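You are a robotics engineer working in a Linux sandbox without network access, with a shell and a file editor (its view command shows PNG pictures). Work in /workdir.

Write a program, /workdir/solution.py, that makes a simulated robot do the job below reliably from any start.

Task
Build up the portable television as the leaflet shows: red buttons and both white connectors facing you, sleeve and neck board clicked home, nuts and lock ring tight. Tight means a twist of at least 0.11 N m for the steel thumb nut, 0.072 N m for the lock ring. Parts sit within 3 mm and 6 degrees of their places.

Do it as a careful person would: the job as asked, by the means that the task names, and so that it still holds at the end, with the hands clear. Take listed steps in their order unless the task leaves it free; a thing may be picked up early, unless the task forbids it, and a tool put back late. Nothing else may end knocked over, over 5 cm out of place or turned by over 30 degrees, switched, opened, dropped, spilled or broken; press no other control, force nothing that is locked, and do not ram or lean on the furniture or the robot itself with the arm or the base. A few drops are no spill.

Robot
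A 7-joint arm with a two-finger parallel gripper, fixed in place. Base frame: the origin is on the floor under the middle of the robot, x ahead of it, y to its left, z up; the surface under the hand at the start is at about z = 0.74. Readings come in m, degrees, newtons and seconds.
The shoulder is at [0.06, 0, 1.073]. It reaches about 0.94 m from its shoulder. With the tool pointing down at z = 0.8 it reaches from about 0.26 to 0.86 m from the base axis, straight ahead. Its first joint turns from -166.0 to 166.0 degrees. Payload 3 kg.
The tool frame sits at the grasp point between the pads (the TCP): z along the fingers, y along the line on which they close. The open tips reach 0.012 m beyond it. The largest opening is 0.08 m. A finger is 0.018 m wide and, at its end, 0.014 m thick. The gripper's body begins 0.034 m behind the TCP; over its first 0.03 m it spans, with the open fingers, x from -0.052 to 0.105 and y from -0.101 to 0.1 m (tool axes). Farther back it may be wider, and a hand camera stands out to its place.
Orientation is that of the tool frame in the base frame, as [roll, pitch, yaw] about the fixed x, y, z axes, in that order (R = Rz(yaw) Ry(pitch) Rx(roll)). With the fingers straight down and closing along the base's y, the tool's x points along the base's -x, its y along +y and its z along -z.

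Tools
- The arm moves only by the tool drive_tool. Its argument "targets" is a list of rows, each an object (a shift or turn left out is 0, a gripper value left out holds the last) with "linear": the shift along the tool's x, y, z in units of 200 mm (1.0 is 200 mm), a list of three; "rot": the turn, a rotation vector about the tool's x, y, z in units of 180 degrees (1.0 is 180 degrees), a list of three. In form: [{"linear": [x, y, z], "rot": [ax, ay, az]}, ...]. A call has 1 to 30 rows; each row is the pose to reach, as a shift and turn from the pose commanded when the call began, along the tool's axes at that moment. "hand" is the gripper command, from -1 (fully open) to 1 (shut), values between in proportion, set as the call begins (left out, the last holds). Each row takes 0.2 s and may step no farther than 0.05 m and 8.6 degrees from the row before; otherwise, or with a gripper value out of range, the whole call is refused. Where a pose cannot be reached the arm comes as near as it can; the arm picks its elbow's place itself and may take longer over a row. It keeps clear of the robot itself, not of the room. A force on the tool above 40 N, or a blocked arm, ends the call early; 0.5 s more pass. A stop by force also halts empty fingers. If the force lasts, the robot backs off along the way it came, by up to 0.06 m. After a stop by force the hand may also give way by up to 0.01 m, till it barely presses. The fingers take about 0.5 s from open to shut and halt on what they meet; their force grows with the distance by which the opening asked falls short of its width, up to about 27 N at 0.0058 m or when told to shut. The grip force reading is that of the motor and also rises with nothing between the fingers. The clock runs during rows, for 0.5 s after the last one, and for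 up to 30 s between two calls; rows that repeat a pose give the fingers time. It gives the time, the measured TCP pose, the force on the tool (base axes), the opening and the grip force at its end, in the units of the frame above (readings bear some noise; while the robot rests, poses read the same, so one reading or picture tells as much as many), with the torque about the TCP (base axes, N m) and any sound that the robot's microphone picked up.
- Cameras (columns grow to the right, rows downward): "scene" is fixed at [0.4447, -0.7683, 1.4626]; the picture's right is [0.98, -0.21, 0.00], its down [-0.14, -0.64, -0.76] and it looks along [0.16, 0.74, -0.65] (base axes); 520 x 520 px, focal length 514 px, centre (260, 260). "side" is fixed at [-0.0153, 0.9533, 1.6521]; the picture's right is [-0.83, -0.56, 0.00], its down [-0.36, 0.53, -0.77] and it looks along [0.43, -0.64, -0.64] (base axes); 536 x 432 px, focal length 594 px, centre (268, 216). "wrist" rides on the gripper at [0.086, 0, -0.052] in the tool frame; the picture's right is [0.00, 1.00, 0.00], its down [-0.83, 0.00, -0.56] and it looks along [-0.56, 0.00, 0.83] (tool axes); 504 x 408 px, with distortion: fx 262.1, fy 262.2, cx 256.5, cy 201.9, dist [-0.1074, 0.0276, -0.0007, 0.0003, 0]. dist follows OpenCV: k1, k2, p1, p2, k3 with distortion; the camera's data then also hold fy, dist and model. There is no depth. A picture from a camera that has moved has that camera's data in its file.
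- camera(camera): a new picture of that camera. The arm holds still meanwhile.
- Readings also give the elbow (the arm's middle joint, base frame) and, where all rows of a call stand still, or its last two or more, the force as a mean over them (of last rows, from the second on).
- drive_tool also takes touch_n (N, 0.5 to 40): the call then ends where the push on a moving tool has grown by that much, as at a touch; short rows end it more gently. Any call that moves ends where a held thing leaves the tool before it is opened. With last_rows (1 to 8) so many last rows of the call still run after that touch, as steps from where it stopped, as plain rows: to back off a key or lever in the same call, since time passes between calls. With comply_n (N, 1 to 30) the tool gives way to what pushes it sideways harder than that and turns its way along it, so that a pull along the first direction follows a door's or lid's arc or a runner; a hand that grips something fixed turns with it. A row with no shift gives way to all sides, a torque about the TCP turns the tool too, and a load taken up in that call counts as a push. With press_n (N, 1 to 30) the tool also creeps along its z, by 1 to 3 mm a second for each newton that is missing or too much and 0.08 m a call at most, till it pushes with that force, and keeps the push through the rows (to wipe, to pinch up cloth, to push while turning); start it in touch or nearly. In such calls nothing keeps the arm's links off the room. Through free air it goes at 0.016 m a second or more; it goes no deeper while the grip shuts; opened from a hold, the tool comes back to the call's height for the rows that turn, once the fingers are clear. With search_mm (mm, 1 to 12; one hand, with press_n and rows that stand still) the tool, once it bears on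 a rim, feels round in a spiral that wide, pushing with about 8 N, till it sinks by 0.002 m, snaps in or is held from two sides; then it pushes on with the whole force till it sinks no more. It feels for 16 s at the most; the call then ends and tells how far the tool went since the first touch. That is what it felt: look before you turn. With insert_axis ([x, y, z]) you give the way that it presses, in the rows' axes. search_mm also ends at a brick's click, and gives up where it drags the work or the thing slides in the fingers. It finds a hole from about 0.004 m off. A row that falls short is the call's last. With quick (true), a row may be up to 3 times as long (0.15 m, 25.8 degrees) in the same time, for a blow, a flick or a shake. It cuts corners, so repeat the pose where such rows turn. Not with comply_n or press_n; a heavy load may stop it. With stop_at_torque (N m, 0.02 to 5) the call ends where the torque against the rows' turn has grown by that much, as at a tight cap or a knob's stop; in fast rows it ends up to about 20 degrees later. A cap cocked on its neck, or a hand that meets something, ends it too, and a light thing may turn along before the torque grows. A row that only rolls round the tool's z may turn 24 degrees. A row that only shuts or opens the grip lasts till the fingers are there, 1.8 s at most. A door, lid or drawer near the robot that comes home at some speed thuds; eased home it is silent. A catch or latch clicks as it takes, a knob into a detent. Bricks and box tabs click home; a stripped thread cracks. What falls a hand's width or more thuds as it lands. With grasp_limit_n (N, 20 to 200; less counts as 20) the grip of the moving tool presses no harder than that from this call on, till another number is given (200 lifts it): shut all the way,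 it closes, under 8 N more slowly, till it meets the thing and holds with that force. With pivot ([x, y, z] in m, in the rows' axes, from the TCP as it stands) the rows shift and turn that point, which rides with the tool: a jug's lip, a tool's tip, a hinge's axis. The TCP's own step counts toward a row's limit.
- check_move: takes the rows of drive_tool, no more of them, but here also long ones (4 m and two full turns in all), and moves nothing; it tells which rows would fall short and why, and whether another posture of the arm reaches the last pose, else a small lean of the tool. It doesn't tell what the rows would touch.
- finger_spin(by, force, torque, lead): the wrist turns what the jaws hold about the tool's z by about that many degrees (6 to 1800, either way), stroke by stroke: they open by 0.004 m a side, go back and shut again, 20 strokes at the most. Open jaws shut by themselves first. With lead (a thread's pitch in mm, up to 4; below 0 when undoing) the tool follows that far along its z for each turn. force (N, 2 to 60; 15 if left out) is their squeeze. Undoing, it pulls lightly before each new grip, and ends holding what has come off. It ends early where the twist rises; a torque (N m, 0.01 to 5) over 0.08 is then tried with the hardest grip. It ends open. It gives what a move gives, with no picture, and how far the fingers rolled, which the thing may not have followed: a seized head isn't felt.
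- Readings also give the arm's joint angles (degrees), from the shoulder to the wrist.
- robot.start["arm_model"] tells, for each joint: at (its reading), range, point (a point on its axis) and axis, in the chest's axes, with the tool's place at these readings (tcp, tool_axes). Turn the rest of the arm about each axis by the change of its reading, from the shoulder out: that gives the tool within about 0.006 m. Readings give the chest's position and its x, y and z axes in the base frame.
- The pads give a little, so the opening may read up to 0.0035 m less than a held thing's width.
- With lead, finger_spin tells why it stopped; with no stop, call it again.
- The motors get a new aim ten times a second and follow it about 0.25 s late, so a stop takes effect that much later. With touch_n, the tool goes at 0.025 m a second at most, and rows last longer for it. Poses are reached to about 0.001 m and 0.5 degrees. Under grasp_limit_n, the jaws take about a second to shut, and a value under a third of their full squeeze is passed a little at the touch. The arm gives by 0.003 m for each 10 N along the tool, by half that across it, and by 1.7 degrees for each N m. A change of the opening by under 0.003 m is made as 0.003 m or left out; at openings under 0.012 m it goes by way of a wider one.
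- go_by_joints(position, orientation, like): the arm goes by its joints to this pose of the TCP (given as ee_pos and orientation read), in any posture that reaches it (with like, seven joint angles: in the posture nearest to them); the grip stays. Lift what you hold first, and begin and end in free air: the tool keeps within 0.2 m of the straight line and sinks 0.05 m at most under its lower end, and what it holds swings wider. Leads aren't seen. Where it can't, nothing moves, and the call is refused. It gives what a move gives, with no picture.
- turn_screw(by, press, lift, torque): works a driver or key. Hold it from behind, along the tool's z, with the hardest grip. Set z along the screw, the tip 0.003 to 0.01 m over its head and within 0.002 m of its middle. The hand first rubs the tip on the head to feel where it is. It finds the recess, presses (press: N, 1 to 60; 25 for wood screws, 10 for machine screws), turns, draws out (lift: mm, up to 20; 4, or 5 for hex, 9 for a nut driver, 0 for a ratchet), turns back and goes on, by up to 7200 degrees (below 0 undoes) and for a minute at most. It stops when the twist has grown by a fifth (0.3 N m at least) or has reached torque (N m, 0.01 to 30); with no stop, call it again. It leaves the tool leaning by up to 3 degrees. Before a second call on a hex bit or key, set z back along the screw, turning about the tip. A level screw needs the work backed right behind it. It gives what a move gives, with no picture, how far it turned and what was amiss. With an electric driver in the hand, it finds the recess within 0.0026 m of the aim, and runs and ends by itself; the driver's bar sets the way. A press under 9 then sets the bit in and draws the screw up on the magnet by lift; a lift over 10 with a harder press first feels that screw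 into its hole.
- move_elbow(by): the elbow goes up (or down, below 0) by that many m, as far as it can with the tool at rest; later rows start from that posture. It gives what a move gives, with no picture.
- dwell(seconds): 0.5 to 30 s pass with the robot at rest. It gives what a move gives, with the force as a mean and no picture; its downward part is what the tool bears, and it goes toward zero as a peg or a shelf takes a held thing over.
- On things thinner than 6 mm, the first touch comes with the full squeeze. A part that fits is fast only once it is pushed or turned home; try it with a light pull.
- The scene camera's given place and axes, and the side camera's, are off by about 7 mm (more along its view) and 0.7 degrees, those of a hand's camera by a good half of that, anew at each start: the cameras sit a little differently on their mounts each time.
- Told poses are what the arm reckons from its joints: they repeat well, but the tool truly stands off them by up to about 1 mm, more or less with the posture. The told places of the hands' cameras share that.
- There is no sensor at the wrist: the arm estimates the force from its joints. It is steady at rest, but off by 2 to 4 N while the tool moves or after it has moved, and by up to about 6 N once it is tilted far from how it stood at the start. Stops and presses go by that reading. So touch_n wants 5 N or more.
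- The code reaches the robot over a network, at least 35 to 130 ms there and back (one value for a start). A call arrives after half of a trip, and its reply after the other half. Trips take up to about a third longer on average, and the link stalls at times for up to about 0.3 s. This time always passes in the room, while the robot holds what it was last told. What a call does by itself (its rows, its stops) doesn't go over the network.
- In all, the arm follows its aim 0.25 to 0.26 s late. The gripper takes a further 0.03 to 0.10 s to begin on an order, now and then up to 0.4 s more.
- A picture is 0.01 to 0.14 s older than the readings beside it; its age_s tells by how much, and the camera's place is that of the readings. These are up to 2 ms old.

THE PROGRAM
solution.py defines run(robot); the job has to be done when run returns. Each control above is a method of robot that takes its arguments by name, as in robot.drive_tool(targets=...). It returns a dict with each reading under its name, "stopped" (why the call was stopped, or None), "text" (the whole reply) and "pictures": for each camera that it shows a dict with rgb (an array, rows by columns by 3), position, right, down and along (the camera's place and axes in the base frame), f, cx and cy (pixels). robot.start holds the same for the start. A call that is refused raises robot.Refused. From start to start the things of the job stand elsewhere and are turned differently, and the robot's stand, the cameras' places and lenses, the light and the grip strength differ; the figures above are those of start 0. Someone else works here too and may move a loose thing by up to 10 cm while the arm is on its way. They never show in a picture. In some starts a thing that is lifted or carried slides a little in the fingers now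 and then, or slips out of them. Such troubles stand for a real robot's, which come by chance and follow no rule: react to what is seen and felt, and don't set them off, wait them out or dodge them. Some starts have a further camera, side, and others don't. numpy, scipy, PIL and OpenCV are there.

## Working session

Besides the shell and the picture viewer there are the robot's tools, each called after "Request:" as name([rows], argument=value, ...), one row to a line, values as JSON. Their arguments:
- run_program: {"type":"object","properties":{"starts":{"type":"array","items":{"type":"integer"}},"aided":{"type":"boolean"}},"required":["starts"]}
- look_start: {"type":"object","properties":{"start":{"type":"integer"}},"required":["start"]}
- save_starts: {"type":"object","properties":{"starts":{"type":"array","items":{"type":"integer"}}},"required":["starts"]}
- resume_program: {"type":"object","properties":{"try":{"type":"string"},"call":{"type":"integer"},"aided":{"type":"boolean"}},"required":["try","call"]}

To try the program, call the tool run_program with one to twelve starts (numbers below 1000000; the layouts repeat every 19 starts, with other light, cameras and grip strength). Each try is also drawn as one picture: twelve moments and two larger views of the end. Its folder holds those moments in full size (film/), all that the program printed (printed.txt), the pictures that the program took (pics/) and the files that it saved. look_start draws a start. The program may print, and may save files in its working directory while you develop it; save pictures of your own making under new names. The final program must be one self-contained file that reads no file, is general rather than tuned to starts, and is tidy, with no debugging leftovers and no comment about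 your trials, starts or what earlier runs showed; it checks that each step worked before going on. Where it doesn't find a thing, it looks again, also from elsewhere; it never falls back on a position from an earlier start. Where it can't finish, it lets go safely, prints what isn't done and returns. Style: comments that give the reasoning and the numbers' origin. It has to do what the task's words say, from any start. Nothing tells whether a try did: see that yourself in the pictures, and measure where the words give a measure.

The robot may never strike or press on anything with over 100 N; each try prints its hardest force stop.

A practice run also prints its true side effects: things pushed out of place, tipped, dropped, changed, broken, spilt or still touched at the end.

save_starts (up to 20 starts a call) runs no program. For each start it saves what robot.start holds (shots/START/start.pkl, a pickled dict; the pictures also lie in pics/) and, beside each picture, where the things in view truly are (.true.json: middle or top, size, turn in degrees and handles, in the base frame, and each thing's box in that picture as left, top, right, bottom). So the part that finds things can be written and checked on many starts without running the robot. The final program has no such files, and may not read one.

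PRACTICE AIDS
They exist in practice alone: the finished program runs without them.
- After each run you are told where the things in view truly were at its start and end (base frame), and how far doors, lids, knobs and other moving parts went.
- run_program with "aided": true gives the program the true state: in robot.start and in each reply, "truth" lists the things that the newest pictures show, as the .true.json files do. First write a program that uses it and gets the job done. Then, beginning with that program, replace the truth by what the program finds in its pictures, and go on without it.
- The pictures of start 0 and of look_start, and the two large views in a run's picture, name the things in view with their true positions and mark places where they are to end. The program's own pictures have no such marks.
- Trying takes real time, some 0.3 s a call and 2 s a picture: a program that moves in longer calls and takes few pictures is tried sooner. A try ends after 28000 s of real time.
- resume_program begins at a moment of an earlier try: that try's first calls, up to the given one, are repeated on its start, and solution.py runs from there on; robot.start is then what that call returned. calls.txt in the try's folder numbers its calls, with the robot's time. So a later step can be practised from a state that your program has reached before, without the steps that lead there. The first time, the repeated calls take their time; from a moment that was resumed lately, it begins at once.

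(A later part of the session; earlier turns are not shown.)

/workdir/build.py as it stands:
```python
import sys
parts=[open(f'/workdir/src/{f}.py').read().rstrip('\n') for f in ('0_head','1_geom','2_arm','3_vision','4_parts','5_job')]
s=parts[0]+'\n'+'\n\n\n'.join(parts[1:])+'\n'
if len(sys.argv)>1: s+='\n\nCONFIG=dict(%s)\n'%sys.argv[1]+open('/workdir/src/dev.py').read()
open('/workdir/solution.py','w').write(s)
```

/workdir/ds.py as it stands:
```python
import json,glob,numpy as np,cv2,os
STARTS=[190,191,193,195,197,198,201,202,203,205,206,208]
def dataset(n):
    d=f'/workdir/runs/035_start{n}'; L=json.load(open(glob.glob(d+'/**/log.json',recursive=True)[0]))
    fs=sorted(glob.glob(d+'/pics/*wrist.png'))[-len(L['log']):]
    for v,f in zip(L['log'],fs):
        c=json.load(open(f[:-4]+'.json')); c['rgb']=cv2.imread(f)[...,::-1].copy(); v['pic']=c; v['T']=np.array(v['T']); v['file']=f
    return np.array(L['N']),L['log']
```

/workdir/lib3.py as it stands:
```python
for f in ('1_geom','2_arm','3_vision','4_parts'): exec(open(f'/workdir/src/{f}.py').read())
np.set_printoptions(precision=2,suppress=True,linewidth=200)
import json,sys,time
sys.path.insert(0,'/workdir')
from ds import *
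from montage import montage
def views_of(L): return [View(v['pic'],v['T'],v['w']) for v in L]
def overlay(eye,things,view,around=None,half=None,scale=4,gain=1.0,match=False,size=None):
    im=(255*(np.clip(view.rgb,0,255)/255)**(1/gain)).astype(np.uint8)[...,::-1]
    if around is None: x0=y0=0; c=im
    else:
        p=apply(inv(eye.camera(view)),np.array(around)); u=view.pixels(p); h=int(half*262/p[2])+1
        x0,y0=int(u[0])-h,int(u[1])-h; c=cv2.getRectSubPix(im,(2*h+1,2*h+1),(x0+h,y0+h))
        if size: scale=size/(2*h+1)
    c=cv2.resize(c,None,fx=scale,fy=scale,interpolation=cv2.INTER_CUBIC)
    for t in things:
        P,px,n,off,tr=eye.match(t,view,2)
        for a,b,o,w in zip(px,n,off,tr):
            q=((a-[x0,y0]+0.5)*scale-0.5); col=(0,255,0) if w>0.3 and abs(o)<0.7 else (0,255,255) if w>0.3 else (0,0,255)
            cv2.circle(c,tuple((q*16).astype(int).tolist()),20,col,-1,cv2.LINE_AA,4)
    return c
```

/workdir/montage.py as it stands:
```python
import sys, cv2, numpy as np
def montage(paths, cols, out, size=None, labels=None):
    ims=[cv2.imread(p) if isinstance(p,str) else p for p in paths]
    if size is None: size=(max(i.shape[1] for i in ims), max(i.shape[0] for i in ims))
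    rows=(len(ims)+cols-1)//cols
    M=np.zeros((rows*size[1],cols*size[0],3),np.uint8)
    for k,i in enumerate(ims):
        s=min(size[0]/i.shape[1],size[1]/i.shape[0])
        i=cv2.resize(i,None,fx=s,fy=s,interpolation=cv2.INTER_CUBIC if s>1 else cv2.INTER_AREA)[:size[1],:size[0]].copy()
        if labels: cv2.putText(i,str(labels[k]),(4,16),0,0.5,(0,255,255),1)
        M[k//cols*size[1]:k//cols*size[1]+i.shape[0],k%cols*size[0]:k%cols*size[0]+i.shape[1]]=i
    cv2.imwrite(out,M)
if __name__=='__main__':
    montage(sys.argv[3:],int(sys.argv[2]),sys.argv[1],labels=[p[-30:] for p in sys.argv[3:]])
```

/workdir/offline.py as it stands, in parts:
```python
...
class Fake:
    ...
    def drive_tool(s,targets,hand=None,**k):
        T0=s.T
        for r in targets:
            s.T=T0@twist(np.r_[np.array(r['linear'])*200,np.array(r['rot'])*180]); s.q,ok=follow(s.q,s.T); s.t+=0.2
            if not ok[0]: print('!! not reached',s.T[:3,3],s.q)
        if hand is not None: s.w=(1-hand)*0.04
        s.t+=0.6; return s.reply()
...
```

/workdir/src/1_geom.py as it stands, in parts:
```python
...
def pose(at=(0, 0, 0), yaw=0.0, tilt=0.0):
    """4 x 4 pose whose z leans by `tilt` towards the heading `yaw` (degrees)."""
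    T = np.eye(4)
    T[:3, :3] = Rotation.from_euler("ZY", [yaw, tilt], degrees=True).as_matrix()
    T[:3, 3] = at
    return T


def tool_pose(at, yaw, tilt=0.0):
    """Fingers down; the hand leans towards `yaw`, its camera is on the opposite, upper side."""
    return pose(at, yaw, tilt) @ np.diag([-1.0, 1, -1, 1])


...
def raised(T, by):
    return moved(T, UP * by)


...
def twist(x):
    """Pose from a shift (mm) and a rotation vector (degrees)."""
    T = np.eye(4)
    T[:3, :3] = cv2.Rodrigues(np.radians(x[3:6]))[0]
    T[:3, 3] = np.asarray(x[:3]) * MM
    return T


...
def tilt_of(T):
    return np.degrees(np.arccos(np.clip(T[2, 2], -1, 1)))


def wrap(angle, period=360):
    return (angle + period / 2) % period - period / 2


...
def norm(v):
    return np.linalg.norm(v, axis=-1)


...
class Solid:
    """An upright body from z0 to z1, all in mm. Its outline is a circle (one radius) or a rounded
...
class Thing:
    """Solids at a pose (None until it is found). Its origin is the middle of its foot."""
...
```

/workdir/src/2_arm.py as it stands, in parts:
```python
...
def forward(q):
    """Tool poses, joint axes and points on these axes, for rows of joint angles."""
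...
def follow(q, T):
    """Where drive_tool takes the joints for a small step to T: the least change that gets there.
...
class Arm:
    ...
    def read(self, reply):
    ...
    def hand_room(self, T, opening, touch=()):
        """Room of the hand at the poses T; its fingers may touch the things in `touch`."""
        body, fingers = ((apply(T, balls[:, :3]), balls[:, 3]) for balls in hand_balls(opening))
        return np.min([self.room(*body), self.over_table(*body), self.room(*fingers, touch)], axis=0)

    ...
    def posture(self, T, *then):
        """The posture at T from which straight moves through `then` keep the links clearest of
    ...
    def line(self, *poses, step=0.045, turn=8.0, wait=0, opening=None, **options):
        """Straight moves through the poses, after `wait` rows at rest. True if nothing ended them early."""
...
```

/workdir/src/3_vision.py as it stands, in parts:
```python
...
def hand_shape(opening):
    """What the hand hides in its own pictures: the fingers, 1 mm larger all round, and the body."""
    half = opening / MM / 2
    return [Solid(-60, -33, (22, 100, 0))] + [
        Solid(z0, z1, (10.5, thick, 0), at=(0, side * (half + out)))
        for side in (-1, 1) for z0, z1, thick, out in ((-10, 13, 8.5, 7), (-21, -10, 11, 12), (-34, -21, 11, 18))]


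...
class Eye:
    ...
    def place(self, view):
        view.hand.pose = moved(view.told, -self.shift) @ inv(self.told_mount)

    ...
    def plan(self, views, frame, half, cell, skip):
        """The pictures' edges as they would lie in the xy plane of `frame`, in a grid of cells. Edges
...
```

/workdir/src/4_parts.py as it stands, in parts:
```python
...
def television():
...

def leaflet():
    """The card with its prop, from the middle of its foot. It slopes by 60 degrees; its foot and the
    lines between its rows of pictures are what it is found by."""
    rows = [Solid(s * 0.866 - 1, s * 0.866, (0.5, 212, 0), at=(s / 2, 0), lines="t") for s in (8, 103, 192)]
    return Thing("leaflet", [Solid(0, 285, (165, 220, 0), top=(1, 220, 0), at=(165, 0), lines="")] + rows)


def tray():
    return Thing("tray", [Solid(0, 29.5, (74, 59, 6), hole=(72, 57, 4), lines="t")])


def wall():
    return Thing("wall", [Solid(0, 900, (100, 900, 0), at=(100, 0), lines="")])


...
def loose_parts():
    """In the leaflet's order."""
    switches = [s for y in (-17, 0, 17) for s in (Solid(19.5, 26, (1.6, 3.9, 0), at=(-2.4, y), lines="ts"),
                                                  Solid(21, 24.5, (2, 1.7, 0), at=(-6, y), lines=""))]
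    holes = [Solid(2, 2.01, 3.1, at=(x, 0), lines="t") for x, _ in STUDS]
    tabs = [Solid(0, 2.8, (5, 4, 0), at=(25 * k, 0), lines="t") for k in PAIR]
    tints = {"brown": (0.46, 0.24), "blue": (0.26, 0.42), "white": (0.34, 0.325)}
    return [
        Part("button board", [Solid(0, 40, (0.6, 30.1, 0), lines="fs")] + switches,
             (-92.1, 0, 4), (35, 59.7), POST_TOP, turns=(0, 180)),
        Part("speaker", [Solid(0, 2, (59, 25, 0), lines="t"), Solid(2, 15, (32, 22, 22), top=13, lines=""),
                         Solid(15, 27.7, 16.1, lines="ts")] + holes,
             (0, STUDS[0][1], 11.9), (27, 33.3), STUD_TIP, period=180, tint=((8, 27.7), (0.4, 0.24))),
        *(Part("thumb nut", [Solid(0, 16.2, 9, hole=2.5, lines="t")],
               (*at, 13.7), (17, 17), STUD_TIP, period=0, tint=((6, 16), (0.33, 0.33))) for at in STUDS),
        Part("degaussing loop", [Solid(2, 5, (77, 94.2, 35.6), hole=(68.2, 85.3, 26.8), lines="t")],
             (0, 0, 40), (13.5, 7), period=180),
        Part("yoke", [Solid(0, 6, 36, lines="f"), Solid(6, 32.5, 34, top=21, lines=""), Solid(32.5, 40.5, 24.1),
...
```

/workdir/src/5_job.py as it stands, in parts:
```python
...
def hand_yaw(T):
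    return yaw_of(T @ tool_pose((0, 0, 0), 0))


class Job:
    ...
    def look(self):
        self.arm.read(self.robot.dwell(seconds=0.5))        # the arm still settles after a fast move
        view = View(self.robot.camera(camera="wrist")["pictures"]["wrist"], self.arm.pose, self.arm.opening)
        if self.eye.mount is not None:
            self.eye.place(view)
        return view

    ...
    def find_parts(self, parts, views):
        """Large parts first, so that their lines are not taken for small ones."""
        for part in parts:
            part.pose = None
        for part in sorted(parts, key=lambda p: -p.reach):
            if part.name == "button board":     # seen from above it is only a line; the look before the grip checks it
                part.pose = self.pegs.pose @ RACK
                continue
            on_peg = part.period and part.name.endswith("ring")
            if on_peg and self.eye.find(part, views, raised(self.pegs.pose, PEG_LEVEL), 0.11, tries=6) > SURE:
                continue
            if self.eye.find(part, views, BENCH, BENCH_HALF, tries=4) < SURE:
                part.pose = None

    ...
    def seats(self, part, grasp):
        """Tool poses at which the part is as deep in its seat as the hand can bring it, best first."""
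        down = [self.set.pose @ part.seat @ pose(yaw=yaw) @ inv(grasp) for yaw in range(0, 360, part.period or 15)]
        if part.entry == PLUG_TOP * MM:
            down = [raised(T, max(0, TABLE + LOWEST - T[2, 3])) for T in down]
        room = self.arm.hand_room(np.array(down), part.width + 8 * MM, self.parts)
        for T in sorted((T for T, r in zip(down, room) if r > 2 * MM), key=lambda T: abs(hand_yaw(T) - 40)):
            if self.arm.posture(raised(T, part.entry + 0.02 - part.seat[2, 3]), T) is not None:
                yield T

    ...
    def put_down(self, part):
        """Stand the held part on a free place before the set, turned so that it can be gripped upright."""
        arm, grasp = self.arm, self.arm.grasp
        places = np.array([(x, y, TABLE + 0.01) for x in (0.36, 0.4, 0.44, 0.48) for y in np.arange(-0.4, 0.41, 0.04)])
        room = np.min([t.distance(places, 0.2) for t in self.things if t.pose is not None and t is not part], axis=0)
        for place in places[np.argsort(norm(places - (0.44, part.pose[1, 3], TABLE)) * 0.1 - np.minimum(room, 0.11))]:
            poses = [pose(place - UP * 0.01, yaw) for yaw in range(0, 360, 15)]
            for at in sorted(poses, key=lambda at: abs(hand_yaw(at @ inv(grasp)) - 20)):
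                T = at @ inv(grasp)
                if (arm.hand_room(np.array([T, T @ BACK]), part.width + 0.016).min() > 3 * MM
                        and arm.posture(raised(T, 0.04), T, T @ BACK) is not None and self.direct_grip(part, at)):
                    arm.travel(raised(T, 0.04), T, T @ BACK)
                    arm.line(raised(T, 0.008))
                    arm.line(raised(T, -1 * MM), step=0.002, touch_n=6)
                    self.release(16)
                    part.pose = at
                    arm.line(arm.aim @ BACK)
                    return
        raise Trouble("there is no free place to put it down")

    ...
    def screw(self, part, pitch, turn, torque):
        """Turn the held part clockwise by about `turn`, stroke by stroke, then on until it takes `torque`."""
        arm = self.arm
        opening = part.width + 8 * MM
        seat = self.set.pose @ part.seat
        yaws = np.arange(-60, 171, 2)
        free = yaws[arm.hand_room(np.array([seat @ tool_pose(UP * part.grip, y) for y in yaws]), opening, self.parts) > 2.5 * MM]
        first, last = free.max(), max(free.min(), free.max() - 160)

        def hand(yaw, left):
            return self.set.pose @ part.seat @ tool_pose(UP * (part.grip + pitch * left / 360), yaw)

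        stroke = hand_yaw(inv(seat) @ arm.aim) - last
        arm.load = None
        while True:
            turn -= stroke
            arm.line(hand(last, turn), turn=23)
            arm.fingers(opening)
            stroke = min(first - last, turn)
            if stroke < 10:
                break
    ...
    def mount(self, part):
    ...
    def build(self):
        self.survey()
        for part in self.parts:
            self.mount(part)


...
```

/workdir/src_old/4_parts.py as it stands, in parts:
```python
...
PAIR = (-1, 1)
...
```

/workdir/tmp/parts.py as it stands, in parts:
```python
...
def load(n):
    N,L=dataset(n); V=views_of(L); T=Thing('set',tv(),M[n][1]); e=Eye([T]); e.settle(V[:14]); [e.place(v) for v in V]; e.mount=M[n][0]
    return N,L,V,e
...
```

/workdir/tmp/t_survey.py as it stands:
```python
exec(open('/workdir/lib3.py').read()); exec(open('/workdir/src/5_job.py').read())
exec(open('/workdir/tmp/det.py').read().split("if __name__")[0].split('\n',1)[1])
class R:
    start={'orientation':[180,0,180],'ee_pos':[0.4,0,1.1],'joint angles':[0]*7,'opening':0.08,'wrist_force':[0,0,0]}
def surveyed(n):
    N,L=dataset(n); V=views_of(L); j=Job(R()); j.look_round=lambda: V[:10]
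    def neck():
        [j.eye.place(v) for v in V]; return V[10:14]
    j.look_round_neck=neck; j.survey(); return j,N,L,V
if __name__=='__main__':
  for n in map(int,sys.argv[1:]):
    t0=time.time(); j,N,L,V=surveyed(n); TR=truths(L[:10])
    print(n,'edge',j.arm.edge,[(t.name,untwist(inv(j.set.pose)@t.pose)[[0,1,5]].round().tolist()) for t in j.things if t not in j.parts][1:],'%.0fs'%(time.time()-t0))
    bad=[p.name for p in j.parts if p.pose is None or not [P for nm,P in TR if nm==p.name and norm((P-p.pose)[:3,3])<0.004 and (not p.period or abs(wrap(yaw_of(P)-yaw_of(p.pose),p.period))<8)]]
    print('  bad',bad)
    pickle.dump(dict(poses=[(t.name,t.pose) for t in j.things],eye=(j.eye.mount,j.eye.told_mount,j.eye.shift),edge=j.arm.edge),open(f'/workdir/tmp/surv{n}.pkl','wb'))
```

```bash
cd /workdir; cat > tmp/leaf.py <<'E'
exec(open('/workdir/lib3.py').read())
import pickle
for n in (201,197,202,193):
    N,L=dataset(n); V=views_of(L[:14]); S=pickle.load(open(f'tmp/surv{n}.pkl','rb')); T=television(); T.pose=S['poses'][0][1]; e=Eye([T]); e.mount,e.told_mount,e.shift=S['eye']; [e.place(v) for v in V]
    best=[]
    for x in np.arange(0.188,0.21,0.002):
      for t in np.arange(57,66,1):
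        F=T.pose@pose((x,-0.25,0),0,-t)@pose((0.11,0,0)); E=e.plan(V,F,(55,100),0.002,None); best.append((round(float((E**2).sum())),round(x,3),t))
    best.sort(reverse=True); _,x,t=best[0]; print(n,x,t)
    F=T.pose@pose((x,-0.25,0),0,-t)@pose((0.16,0,0)); E=e.plan(V,F,(220,260),0.001,None)
    c=E[60:460,:,0].mean(0); print('  cols',[(i-220+160,round(float(c[i]),2)) for i in range(1,len(c)-1) if c[i]>0.25 and c[i]>=c[i-1] and c[i]>=c[i+1]])
    c=-E[:,170:240,0].mean(1); print('  rows',[(i-260,round(float(c[i]),2)) for i in range(1,len(c)-1) if c[i]>0.5 and c[i]>=c[i-1] and c[i]>=c[i+1]])
E
python3 tmp/leaf.py
```

```text
201 0.194 60
  cols [(8, 0.88), (17, 0.6), (102, 0.62), (172, 0.29), (191, 0.73), (201, 0.28)]
  rows [(-212, 0.57), (-125, 0.76), (-122, 0.74), (-44, 0.74), (-42, 0.76), (36, 0.67), (40, 0.66), (116, 0.72), (120, 0.71), (200, 0.71), (208, 0.86)]
197 0.192 60
  cols [(6, 0.8), (15, 0.53), (100, 0.53), (189, 0.6)]
  rows [(-227, 0.83), (-218, 0.58), (-136, 0.75), (-54, 0.64), (24, 0.69), (28, 0.64), (105, 0.74), (187, 0.7), (195, 0.85)]
202 0.204 60
  cols [(6, 0.84), (16, 0.4), (100, 0.54), (171, 0.25), (190, 0.62)]
  rows [(-200, 0.84), (-112, 0.58), (-108, 0.56), (-31, 0.54), (-27, 0.53), (130, 0.56), (133, 0.62), (221, 0.79)]
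193 0.2 60
  cols [(7, 0.88), (16, 0.53), (100, 0.63), (171, 0.31), (190, 0.65), (277, 0.31)]
  rows [(-202, 0.85), (-194, 0.59), (-114, 0.68), (-110, 0.62), (-33, 0.62), (-29, 0.63), (48, 0.66), (51, 0.66), (127, 0.64), (132, 0.63), (211, 0.58), (219, 0.88)]
```

```bash
cd /workdir; python3 - <<'E'
p='src/4_parts.py'; s=open(p).read()
old=s[s.index("def leaflet():"):s.index("def tray():")]
new='''def leaflet():
    """The card with its prop, from the middle of its foot. It slopes by 60 degrees, and is found by
    the lines that part its pictures: three rows, and short pieces of the columns."""
    marks = [(s, 0, (0.5, 211, 0)) for s in (7, 101, 190)] + [(55, y, (10, 0.5, 0)) for y in (-211, -41, 121.5, 211)]
    marks += [(145, y * k, (10, 0.5, 0)) for y in (41, 121.5, 211) for k in PAIR]
    lines = [Solid(s * 0.866, s * 0.866 + 0.1, size, at=(s / 2 - 1, y), lines="t") for s, y, size in marks]
    return Thing("leaflet", [Solid(0, 285, (165, 216, 0), top=(1, 216, 0), at=(165, 0), lines="")] + lines)


'''
s=s.replace(old,new); open(p,'w').write(s)
p='src/5_job.py'; s=open(p).read()
s=s.replace('''        """Large parts first, so that their lines are not taken for small ones."""''','''        """Large parts first, and the white rings before the paler-edged ones, so that no part takes the
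        clear lines of another for its own."""''')
s=s.replace("sorted(parts, key=lambda p: -p.reach)","sorted(parts, key=lambda p: p.reach)[::-1]")
open(p,'w').write(s)
E
export OMP_NUM_THREADS=1 OPENBLAS_NUM_THREADS=1; (python3 tmp/t_survey.py 190 191 193 195 197 198 > tmp/a.txt 2>&1 & python3 tmp/t_survey.py 201 202 203 205 206 208 > tmp/b.txt 2>&1; wait); cat tmp/a.txt tmp/b.txt | sed "s/'peg board.*'leaflet'/leaflet/; s/('tray.*)\]//"
```

```text
190 edge 0.22399999999999998 [(leaflet, [190.0, -244.0, 1.0]),  73s
  bad []
191 edge 0.21999999999999997 [(leaflet, [204.0, -239.0, 0.0]),  74s
  bad []
193 edge 0.21999999999999997 [(leaflet, [201.0, -234.0, 0.0]),  76s
  bad ['clamp', 'lock ring']
195 edge 0.22399999999999998 [(leaflet, [194.0, -223.0, -1.0]),  74s
  bad []
197 edge 0.22399999999999998 [(leaflet, [192.0, -262.0, -1.0]),  73s
  bad ['clamp', 'lock ring']
198 edge 0.22399999999999998 [(leaflet, [205.0, -241.0, -0.0]),  74s
  bad []
201 edge 0.22399999999999998 [(leaflet, [196.0, -251.0, 0.0]),  68s
  bad []
202 edge 0.21999999999999997 [(leaflet, [204.0, -238.0, 0.0]),  74s
  bad ['clamp', 'lock ring']
203 edge 0.22399999999999998 [(leaflet, [178.0, -180.0, 6.0]),  74s
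  bad []
205 edge 0.21999999999999997 [(leaflet, [205.0, -239.0, 0.0]),  72s
  bad []
206 edge 0.21999999999999997 [(leaflet, [192.0, -305.0, 1.0]),  73s
  bad []
208 edge 0.22399999999999998 [(leaflet, [205.0, -239.0, -0.0]),  73s
  bad []
```

```bash
cd /workdir; sed -i 's/sorted(parts, key=lambda p: p.reach)\[::-1\]/sorted(parts, key=lambda p: max(s.radius for s in p.solids))[::-1]/' src/5_job.py
export OMP_NUM_THREADS=1 OPENBLAS_NUM_THREADS=1; (python3 tmp/t_survey.py 193 197 208 > tmp/a.txt 2>&1 & python3 tmp/t_survey.py 202 203 206 > tmp/b.txt 2>&1; wait); cat tmp/a.txt tmp/b.txt | grep bad
cat > tmp/ov.py <<'E'
exec(open('/workdir/tmp/t_survey.py').read().split("if __name__=='__main__':\n  for n in map(int,sys.argv[1:]):\n    t0")[0])
def restored(n):
    N,L=dataset(n); V=views_of(L); j=Job(R()); S=pickle.load(open(f'/workdir/tmp/surv{n}.pkl','rb')); j.things+=[leaflet(),tray(),wall()]
    for t,(_,P) in zip(j.things,S['poses']): t.pose=P
    j.eye.mount,j.eye.told_mount,j.eye.shift=S['eye']; j.arm.edge=S['edge']; [j.eye.place(v) for v in V]; return j,N,L,V
if __name__=='__main__':
    ims=[]
    for n in (203,206):
        j,N,L,V=restored(n); ims.append(overlay(j.eye,[t for t in j.things[:-1] if t.pose is not None],V[4],scale=1.6))
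    cv2.imwrite('tmp/o.png',np.hstack(ims))
E
python3 tmp/ov.py
```

```text
  bad []
  bad []
  bad []
  bad []
  bad []
  bad []
```

View /workdir/tmp/o.png

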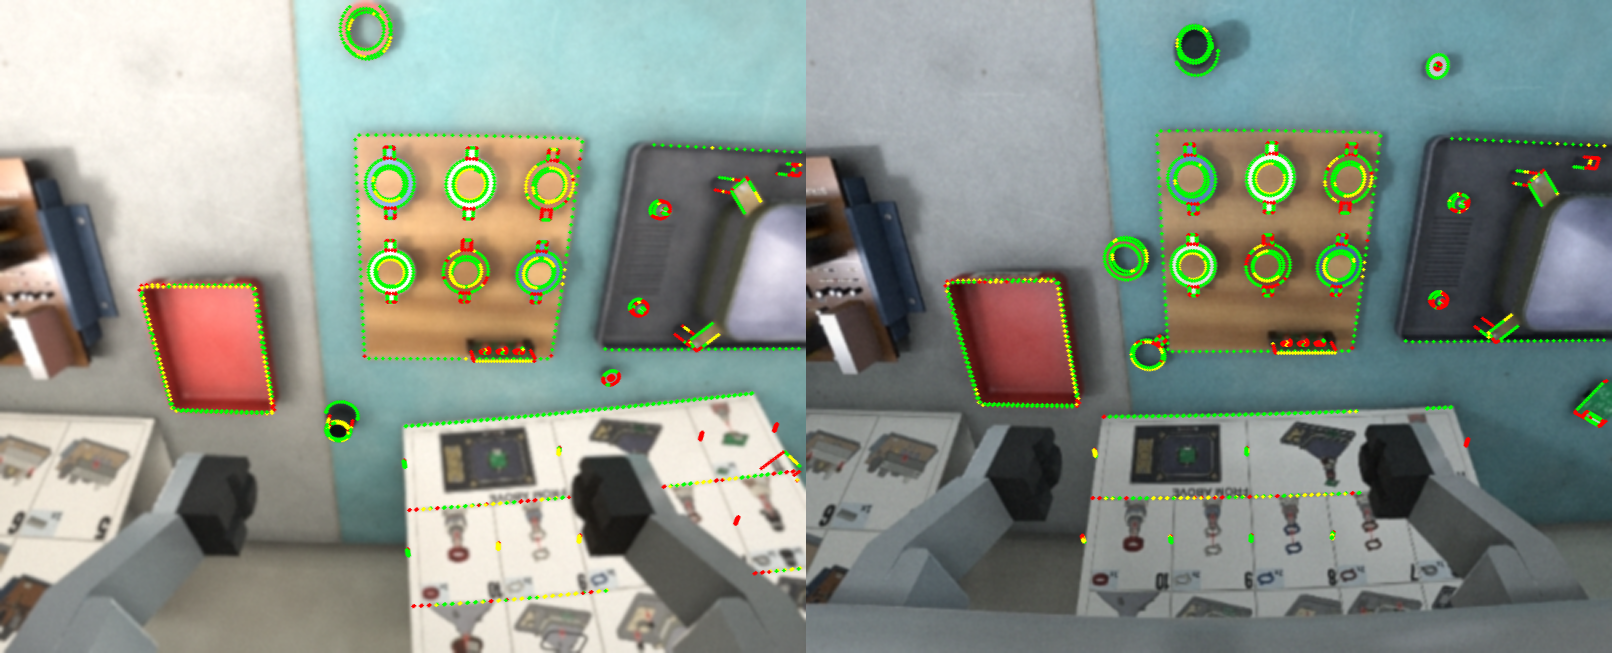

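```bash
cd /workdir
cat > tmp/dry.py <<'E'
exec(open('/workdir/tmp/ov.py').read().split("if __name__=='__main__':\n    ims")[0])
class Fake:
    class Refused(Exception): pass
    def __init__(s):
        s.q=np.array([[22.1, -36.2, 0.4, 148.4, 0.3, 67.8, 22.2]]); s.T=forward(s.q)[0][0]; s.w=0.08; s.t=0; s.start=s.reply(); s.width=0
    def reply(s,x=''): return {'orientation':Rotation.from_matrix(s.T[:3,:3]).as_euler('xyz',degrees=True),'ee_pos':s.T[:3,3].copy(),'joint angles':s.q[0],'opening':s.w,'wrist_force':[0,0,0],'text':'snap rose to the torque','time':s.t}
    def drive_tool(s,targets,hand=None,**k):
        T0=s.T
        for r in targets:
            last=s.T; s.T=T0@twist(np.r_[np.array(r['linear'])*200,np.array(r['rot'])*180]); s.q,ok=follow(s.q,s.T); s.t+=max(0.2,norm((s.T-last)[:3,3])/0.025*('touch_n' in k))
            if not ok[0]: print('!! not reached',s.T[:3,3],s.q)
        if hand is not None: s.w=max(s.width,(1-hand)*0.04)
        s.t+=0.6; return s.reply()
    def go_by_joints(s,position,orientation,like):
        s.t+=0.6+np.abs(s.q-like).max()/37; s.q=np.array([like]); s.T=forward(s.q)[0][0]; return s.reply()
    def finger_spin(s,**k): s.t+=10; return s.reply()
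    def dwell(s,seconds): s.t+=seconds; return s.reply()
class V0:
    def __init__(s,T): s.hand=Thing('h',hand_shape(0.01),T)
for n in map(int,sys.argv[1:]):
    j0,N,L,V=restored(n); del V,L; F=Fake(); j=Job(F); j.things+=[leaflet(),tray(),wall()]
    for t,u in zip(j.things,j0.things): t.pose=u.pose
    j.arm.edge=j0.arm.edge; j.look=lambda: (F.dwell(0.7),V0(j.arm.pose))[1]; j.see=lambda p: 0*len([j.look()]); j.eye.fit=lambda *a,**k: 0.5
    log=[]; pd=j.put_down
    def put_down(p): log.append('%s(t%d)'%(p.name[:6],tilt_of(j.arm.aim@tool_pose((0,0,0),0)))); pd(p)
    j.put_down=put_down; t0=time.time()
    for p in j.parts:
        F.width=p.width
        try: j.mount(p)
        except Exception as e:
            log.append('\n   FAIL %s %r at %s\n'%(p.name,e,p.pose[:2,3])); j.arm.load=None; p.pose=j.set.pose@p.seat; p.fitted=True
            if not isinstance(e,Trouble): import traceback; traceback.print_exc()
    print(n,n%19,'sim %.0f cpu %.0f'%(F.t,time.time()-t0),*log)
E
export OMP_NUM_THREADS=1 OPENBLAS_NUM_THREADS=1; (timeout 550 python3 tmp/dry.py 190 191 193 195 197 198 > tmp/a.txt 2>&1 & timeout 550 python3 tmp/dry.py 201 202 203 205 206 208 > tmp/b.txt 2>&1; wait); cat tmp/a.txt tmp/b.txt | cut -c1-220 | head -70
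```

```text
(no output)
```

```bash
cd /workdir; export OMP_NUM_THREADS=1 OPENBLAS_NUM_THREADS=1; timeout -s INT 60 python3 -u tmp/dry.py 190 2>&1 | tail -30 | cut -c1-200
```

```text
Traceback (most recent call last):
  File "/workdir/tmp/dry.py", line 29, in <module>
    try: j.mount(p)
         ~~~~~~~^^^
  File "<string>", line 288, in mount
  File "<string>", line 202, in take
  File "/workdir/tmp/dry.py", line 25, in put_down
    def put_down(p): log.append('%s(t%d)'%(p.name[:6],tilt_of(j.arm.aim@tool_pose((0,0,0),0)))); pd(p)
                                                                                                 ~~^^^
  File "<string>", line 188, in put_down
  File "<string>", line 143, in direct_grip
  File "<string>", line 143, in <genexpr>
  File "<string>", line 120, in seats
  File "<string>", line 155, in hand_room
  File "<string>", line 146, in room
  File "<string>", line 188, in distance
  File "<string>", line 43, in inv
KeyboardInterrupt
```

```bash
cd /workdir; export OMP_NUM_THREADS=1 OPENBLAS_NUM_THREADS=1; cat > tmp/d2.py <<'E'
exec(open('/workdir/tmp/dry.py').read().split("for n in map(int,sys.argv[1:]):\n    j0")[0])
j,N,L,V=restored(190); j.arm.q=Fake().q
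for p in j.parts:
    S=j.set.pose@p.seat; T=np.array([S@tool_pose(UP*p.grip,y) for y in range(-180,180,30)])
    if p.entry==PLUG_TOP*MM: T=np.array([raised(t,max(0,TABLE+LOWEST-t[2,3])) for t in T])
    print('%-14s'%p.name,(j.arm.hand_room(T,p.width+8*MM,j.parts)/MM).round(1)); p.pose=S; p.fitted=True
E
python3 tmp/d2.py
```

```text
button board   [-26.  -11.2 -27.9 -37.  -27.9  -5.7   1.5  -5.7 -27.9 -37.  -27.9 -11.2]
speaker        [-10.3  -2.5  10.5  -9.7  10.5  -2.5 -10.3  -2.5  15.6  16.7  15.6  -2.5]
thumb nut      [-12.9  10.3  -6.1  -2.3  10.3 -10.7 -12.9  10.3  10.3  10.3  10.3 -10.7]
thumb nut      [-12.9 -10.7  10.3  -2.3  -6.1  10.3 -12.9 -10.7  10.3  10.3  10.3  10.3]
degaussing loop [-3.4 -3.4 -3.4 -3.4 -3.4 -3.4 -3.4 -3.4 -3.4 -3.4 -3.4 -3.4]
yoke           [4. 4. 4. 4. 4. 4. 4. 4. 4. 4. 4. 4.]
clamp          [4. 4. 4. 4. 4. 4. 4. 4. 4. 4. 4. 4.]
sleeve         [6.4 6.4 6.4 6.4 6.4 6.4 6.4 6.4 6.4 6.4 6.4 6.4]
brown ring     [4. 4. 4. 4. 4. 4. 4. 4. 4. 4. 4. 4.]
brown ring     [4. 4. 4. 4. 4. 4. 4. 4. 4. 4. 4. 4.]
blue ring      [4. 4. 4. 4. 4. 4. 4. 4. 4. 4. 4. 4.]
blue ring      [4. 4. 4. 4. 4. 4. 4. 4. 4. 4. 4. 4.]
white ring     [4. 4. 4. 4. 4. 4. 4. 4. 4. 4. 4. 4.]
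white ring     [4.5 4.5 4.5 4.5 4.5 4.5 4.5 4.5 4.5 4.5 4.5 4.5]
lock ring      [12.6 12.6 12.6 12.6 12.6 12.6 12.6 12.6 12.6 12.6 12.6 12.6]
neck board     [19.7 19.7 19.7 19.7 19.7 19.7 19.7 19.7 19.7 19.7 19.7 19.7]
```

```bash
cd /workdir; export OMP_NUM_THREADS=1 OPENBLAS_NUM_THREADS=1; python3 - <<'E'
p='src/4_parts.py'; s=open(p).read()
s=s.replace("(35, 59.7)","(36.5, 59.7)"); open(p,'w').write(s)
p='src/5_job.py'; s=open(p).read()
s=s.replace("np.minimum(room, 0.11))]:","np.minimum(room, 0.11))[:8]]:")
old=s[s.index("        yaws = np.arange(-60, 171, 2)"):s.index("        def hand(yaw, left):")]
new='''        now = hand_yaw(inv(seat) @ arm.aim)
        yaws = now + np.arange(-130, 131, 2)
        tight = arm.hand_room(np.array([seat @ tool_pose(UP * part.grip, y) for y in yaws]), opening, self.parts) < 4 * MM
        first = min([now + 110, *yaws[tight & (yaws > now)] - 2])
        last = max([first - 160, *yaws[tight & (yaws < now)] + 2])

'''
s=s.replace(old,new).replace("stroke = hand_yaw(inv(seat) @ arm.aim) - last","stroke = now - last")
s=s.replace("key=lambda T: abs(hand_yaw(T) - 40)):\n            if self.arm.posture(raised(T, part.entry","key=lambda T: abs(hand_yaw(T) - best)):\n            if self.arm.posture(raised(T, part.entry")
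s=s.replace("        room = self.arm.hand_room(np.array(down), part.width + 8 * MM, self.parts)\n","        room = self.arm.hand_room(np.array(down), part.width + 8 * MM, self.parts)\n        best = 40 if part.period else 120       # a round part may have to be turned, clockwise\n")
open(p,'w').write(s)
E
(timeout 400 python3 -u tmp/dry.py 190 191 193 195 197 198 > tmp/a.txt 2>&1 & timeout 400 python3 -u tmp/dry.py 201 202 203 205 206 208 > tmp/b.txt 2>&1; wait); cat tmp/a.txt tmp/b.txt | cut -c1-220 | head -70
```

```text
!! not reached [0.63 0.07 0.95] [[  -3.29   12.15   10.51  121.35   -3.02   46.74 -220.9 ]]
!! not reached [0.63 0.07 0.95] [[  -3.29   12.15   10.51  121.35   -3.02   46.74 -220.9 ]]
!! not reached [0.63 0.07 0.95] [[  -3.29   12.21   10.51  121.38   -3.04   46.65 -220.88]]
!! not reached [0.63 0.07 0.95] [[  -3.29   12.21   10.51  121.38   -3.04   46.65 -220.88]]
!! not reached [0.63 0.07 0.95] [[  -3.29   12.27   10.51  121.41   -3.06   46.57 -220.87]]
!! not reached [0.63 0.07 0.95] [[  -3.29   12.27   10.51  121.41   -3.06   46.57 -220.87]]
!! not reached [0.63 0.07 0.95] [[  -3.29   12.33   10.51  121.43   -3.08   46.48 -220.86]]
!! not reached [0.63 0.07 0.95] [[  -3.29   12.33   10.51  121.43   -3.08   46.48 -220.86]]
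!! not reached [0.63 0.07 0.95] [[  -3.29   12.39   10.51  121.46   -3.1    46.39 -220.84]]
!! not reached [0.63 0.07 0.95] [[  -3.29   12.39   10.51  121.46   -3.1    46.39 -220.84]]
!! not reached [0.63 0.07 0.95] [[  -3.34   12.5    10.55  121.5    -3.15   46.25 -220.81]]
!! not reached [0.63 0.07 0.98] [[  -3.49   10.27   10.74  120.41   -2.5    49.52 -221.25]]
!! not reached [0.63 0.07 1.  ] [[  -3.61    8.26   10.87  119.05   -1.95   52.85 -221.63]]
!! not reached [0.63 0.07 1.  ] [[  -3.61    8.26   10.87  119.05   -1.95   52.85 -221.63]]
!! not reached [0.4  0.2  0.84] [[  60.06   13.29  -15.43  143.08  135.06   -9.35 -105.99]]
190 0 sim 674 cpu 21 thumb (t9) yoke(t10) neck b(t20)
!! not reached [0.62 0.02 0.95] [[  -7.74   11.38    9.99  122.41   -2.71   46.41 -226.04]]
!! not reached [0.62 0.02 0.95] [[  -7.74   11.38    9.99  122.41   -2.71   46.41 -226.04]]
!! not reached [0.62 0.02 0.95] [[  -7.74   11.44    9.99  122.44   -2.73   46.32 -226.03]]
!! not reached [0.62 0.02 0.95] [[  -7.74   11.44    9.99  122.44   -2.73   46.32 -226.03]]
!! not reached [0.62 0.02 0.95] [[  -7.75   11.5    10.    122.46   -2.75   46.24 -226.02]]
!! not reached [0.62 0.02 0.95] [[  -7.75   11.5    10.    122.46   -2.75   46.24 -226.02]]
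!! not reached [0.62 0.02 0.95] [[  -7.76   11.57   10.01  122.49   -2.77   46.15 -226.  ]]
!! not reached [0.62 0.02 0.95] [[  -7.76   11.57   10.01  122.49   -2.77   46.15 -226.  ]]
!! not reached [0.62 0.02 0.95] [[  -7.77   11.63   10.02  122.51   -2.79   46.06 -225.99]]
!! not reached [0.62 0.02 0.95] [[  -7.77   11.63   10.02  122.51   -2.79   46.06 -225.99]]
!! not reached [0.62 0.02 0.95] [[  -7.82   11.74   10.07  122.56   -2.84   45.92 -225.95]]
!! not reached [0.62 0.02 0.98] [[  -7.96    9.48   10.24  121.47   -2.22   49.22 -226.38]]
!! not reached [0.62 0.02 1.  ] [[  -8.07    7.46   10.36  120.1    -1.68   52.57 -226.74]]
!! not reached [0.62 0.02 1.  ] [[  -8.07    7.46   10.36  120.1    -1.68   52.57 -226.74]]
191 1 sim 657 cpu 20 yoke(t29) clamp(t20)
!! not reached [0.63 0.12 0.95] [[   1.07   13.34   11.28  119.7    -3.52   47.26 -215.58]]
!! not reached [0.63 0.12 0.95] [[   1.07   13.34   11.28  119.7    -3.52   47.26 -215.58]]
!! not reached [0.63 0.12 0.95] [[   1.08   13.4    11.27  119.73   -3.54   47.18 -215.57]]
!! not reached [0.63 0.12 0.95] [[   1.08   13.4    11.27  119.73   -3.54   47.18 -215.57]]
!! not reached [0.63 0.12 0.95] [[   1.09   13.46   11.26  119.75   -3.56   47.09 -215.56]]
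!! not reached [0.63 0.12 0.95] [[   1.09   13.46   11.26  119.75   -3.56   47.09 -215.56]]
!! not reached [0.63 0.12 0.95] [[   1.1    13.52   11.24  119.78   -3.57   47.01 -215.54]]
!! not reached [0.63 0.12 0.95] [[   1.1    13.52   11.24  119.78   -3.57   47.01 -215.54]]
!! not reached [0.63 0.12 0.95] [[   1.11   13.58   11.23  119.81   -3.59   46.92 -215.53]]
!! not reached [0.63 0.12 0.95] [[   1.11   13.58   11.23  119.81   -3.59   46.92 -215.53]]
!! not reached [0.63 0.12 0.95] [[   1.07   13.69   11.26  119.85   -3.64   46.78 -215.5 ]]
!! not reached [0.63 0.12 0.98] [[   0.9    11.49   11.48  118.77   -2.97   50.01 -215.95]]
!! not reached [0.63 0.12 1.  ] [[   0.77    9.51   11.63  117.4    -2.38   53.3  -216.35]]
!! not reached [0.63 0.12 1.  ] [[   0.77    9.51   11.63  117.4    -2.38   53.3  -216.35]]
193 3 sim 656 cpu 22 yoke(t19) neck b(t19)
!! not reached [0.4  0.12 0.83] [[ 57.65   1.74 -36.78 168.6    3.1    0.06   2.87]]
!! not reached [0.4  0.12 0.8 ] [[-13.11  23.63  46.88 150.48  97.5  -19.73 -84.9 ]]
!! not reached [0.63 0.02 0.95] [[  -7.8    11.58   10.13  122.13   -2.79   46.5  -225.98]]
!! not reached [0.63 0.02 0.95] [[  -7.8    11.58   10.13  122.13   -2.79   46.5  -225.98]]
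!! not reached [0.63 0.02 0.95] [[  -7.8    11.64   10.13  122.16   -2.81   46.41 -225.97]]
!! not reached [0.63 0.02 0.95] [[  -7.8    11.64   10.13  122.16   -2.81   46.41 -225.97]]
!! not reached [0.63 0.02 0.95] [[  -7.81   11.7    10.14  122.19   -2.83   46.32 -225.95]]
!! not reached [0.63 0.02 0.95] [[  -7.81   11.7    10.14  122.19   -2.83   46.32 -225.95]]
!! not reached [0.63 0.02 0.95] [[  -7.82   11.77   10.14  122.21   -2.85   46.24 -225.94]]
!! not reached [0.63 0.02 0.95] [[  -7.82   11.77   10.14  122.21   -2.85   46.24 -225.94]]
!! not reached [0.63 0.02 0.95] [[  -7.82   11.83   10.15  122.24   -2.87   46.15 -225.92]]
!! not reached [0.63 0.02 0.95] [[  -7.82   11.83   10.15  122.24   -2.87   46.15 -225.92]]
!! not reached [0.63 0.02 0.95] [[  -7.87   11.94   10.2   122.28   -2.92   46.   -225.89]]
!! not reached [0.63 0.02 0.98] [[  -8.02    9.69   10.38  121.19   -2.29   49.3  -226.32]]
!! not reached [0.63 0.02 1.  ] [[  -8.13    7.67   10.49  119.83   -1.75   52.64 -226.69]]
!! not reached [0.63 0.02 1.  ] [[  -8.13    7.67   10.49  119.83   -1.75   52.64 -226.69]]
195 5 sim 658 cpu 19 thumb (t9) lock r(t10)
!! not reached [0.63 0.02 0.95] [[  -7.76   11.41   10.01  122.37   -2.72   46.42 -226.11]]
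!! not reached [0.63 0.02 0.95] [[  -7.76   11.41   10.01  122.37   -2.72   46.42 -226.11]]
!! not reached [0.63 0.02 0.95] [[  -7.76   11.47   10.01  122.4    -2.74   46.34 -226.09]]
!! not reached [0.63 0.02 0.95] [[  -7.76   11.47   10.01  122.4    -2.74   46.34 -226.09]]
!! not reached [0.63 0.02 0.95] [[  -7.77   11.53   10.02  122.42   -2.76   46.25 -226.08]]
!! not reached [0.63 0.02 0.95] [[  -7.77   11.53   10.02  122.42   -2.76   46.25 -226.08]]
!! not reached [0.63 0.02 0.95] [[  -7.78   11.59   10.03  122.45   -2.78   46.16 -226.07]]
```

```bash
cd /workdir; export OMP_NUM_THREADS=1 OPENBLAS_NUM_THREADS=1; python3 - <<'E'
p='src/5_job.py'; s=open(p).read()
s=s.replace("        first = min([now + 110,","        tight |= np.abs(arm.q[0, 6] + now - yaws - LIMITS[6].mean()) > np.ptp(LIMITS[6]) / 2 - 20\n        first = min([now + 110,")
s=s.replace("""            poses = [pose(place - UP * 0.01, yaw) for yaw in range(0, 360, 15)]
            for at in sorted(poses, key=lambda at: abs(hand_yaw(at @ inv(grasp)) - 20)):
                T = at @ inv(grasp)
""","""            hands = [pose(place - UP * 0.01, yaw) @ inv(grasp) for yaw in range(0, 360, 15)]
            # So near the robot, fingers that point away from it would fold the wrist through its straight line.
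            for T in sorted(hands, key=lambda T: 500 * T[0, 2] + abs(wrap(hand_yaw(T) - 40))):
                at = T @ grasp
""").replace("for x in (0.36, 0.4, 0.44, 0.48)","for x in (0.4, 0.43, 0.46)")
open(p,'w').write(s)
p='tmp/dry.py'; s=open(p).read()
s=s.replace("if not ok[0]: print('!! not reached',s.T[:3,3],s.q)","if not ok[0] and s.said!=s.width: s.said=s.width; print('!! not reached',s.width,s.T[:3,3],s.q)").replace("s.width=0\n","s.width=0; s.said=0\n")
open(p,'w').write(s)
E
(timeout 400 python3 -u tmp/dry.py 190 191 193 195 197 198 > tmp/a.txt 2>&1 & timeout 400 python3 -u tmp/dry.py 201 202 203 205 206 208 > tmp/b.txt 2>&1; wait); cat tmp/a.txt tmp/b.txt | cut -c1-220 | head -50
```

```text
190 0 sim 674 cpu 20 thumb (t9) yoke(t10) neck b(t20)
191 1 sim 659 cpu 20 yoke(t29) clamp(t20)
193 3 sim 658 cpu 16 yoke(t19) neck b(t19)
195 5 sim 664 cpu 16 thumb (t9) lock r(t10)
197 7 sim 654 cpu 12 yoke(t10) neck b(t20)
198 8 sim 658 cpu 14 lock r(t20) neck b(t10)
201 11 sim 648 cpu 17 lock r(t9)
202 12 sim 665 cpu 23 speake(t19) neck b(t10)
203 13 sim 615 cpu 14 sleeve(t29) 
   FAIL neck board Trouble('the hand cannot get at it') at [0.91 0.13]

205 15 sim 637 cpu 15 speake(t9) lock r(t19) 
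   FAIL neck board Trouble('the hand cannot get at it') at [ 0.77 -0.09]

206 16 sim 666 cpu 16 speake(t19) clamp(t10)
208 18 sim 694 cpu 21 yoke(t10) lock r(t10) neck b(t10)
```

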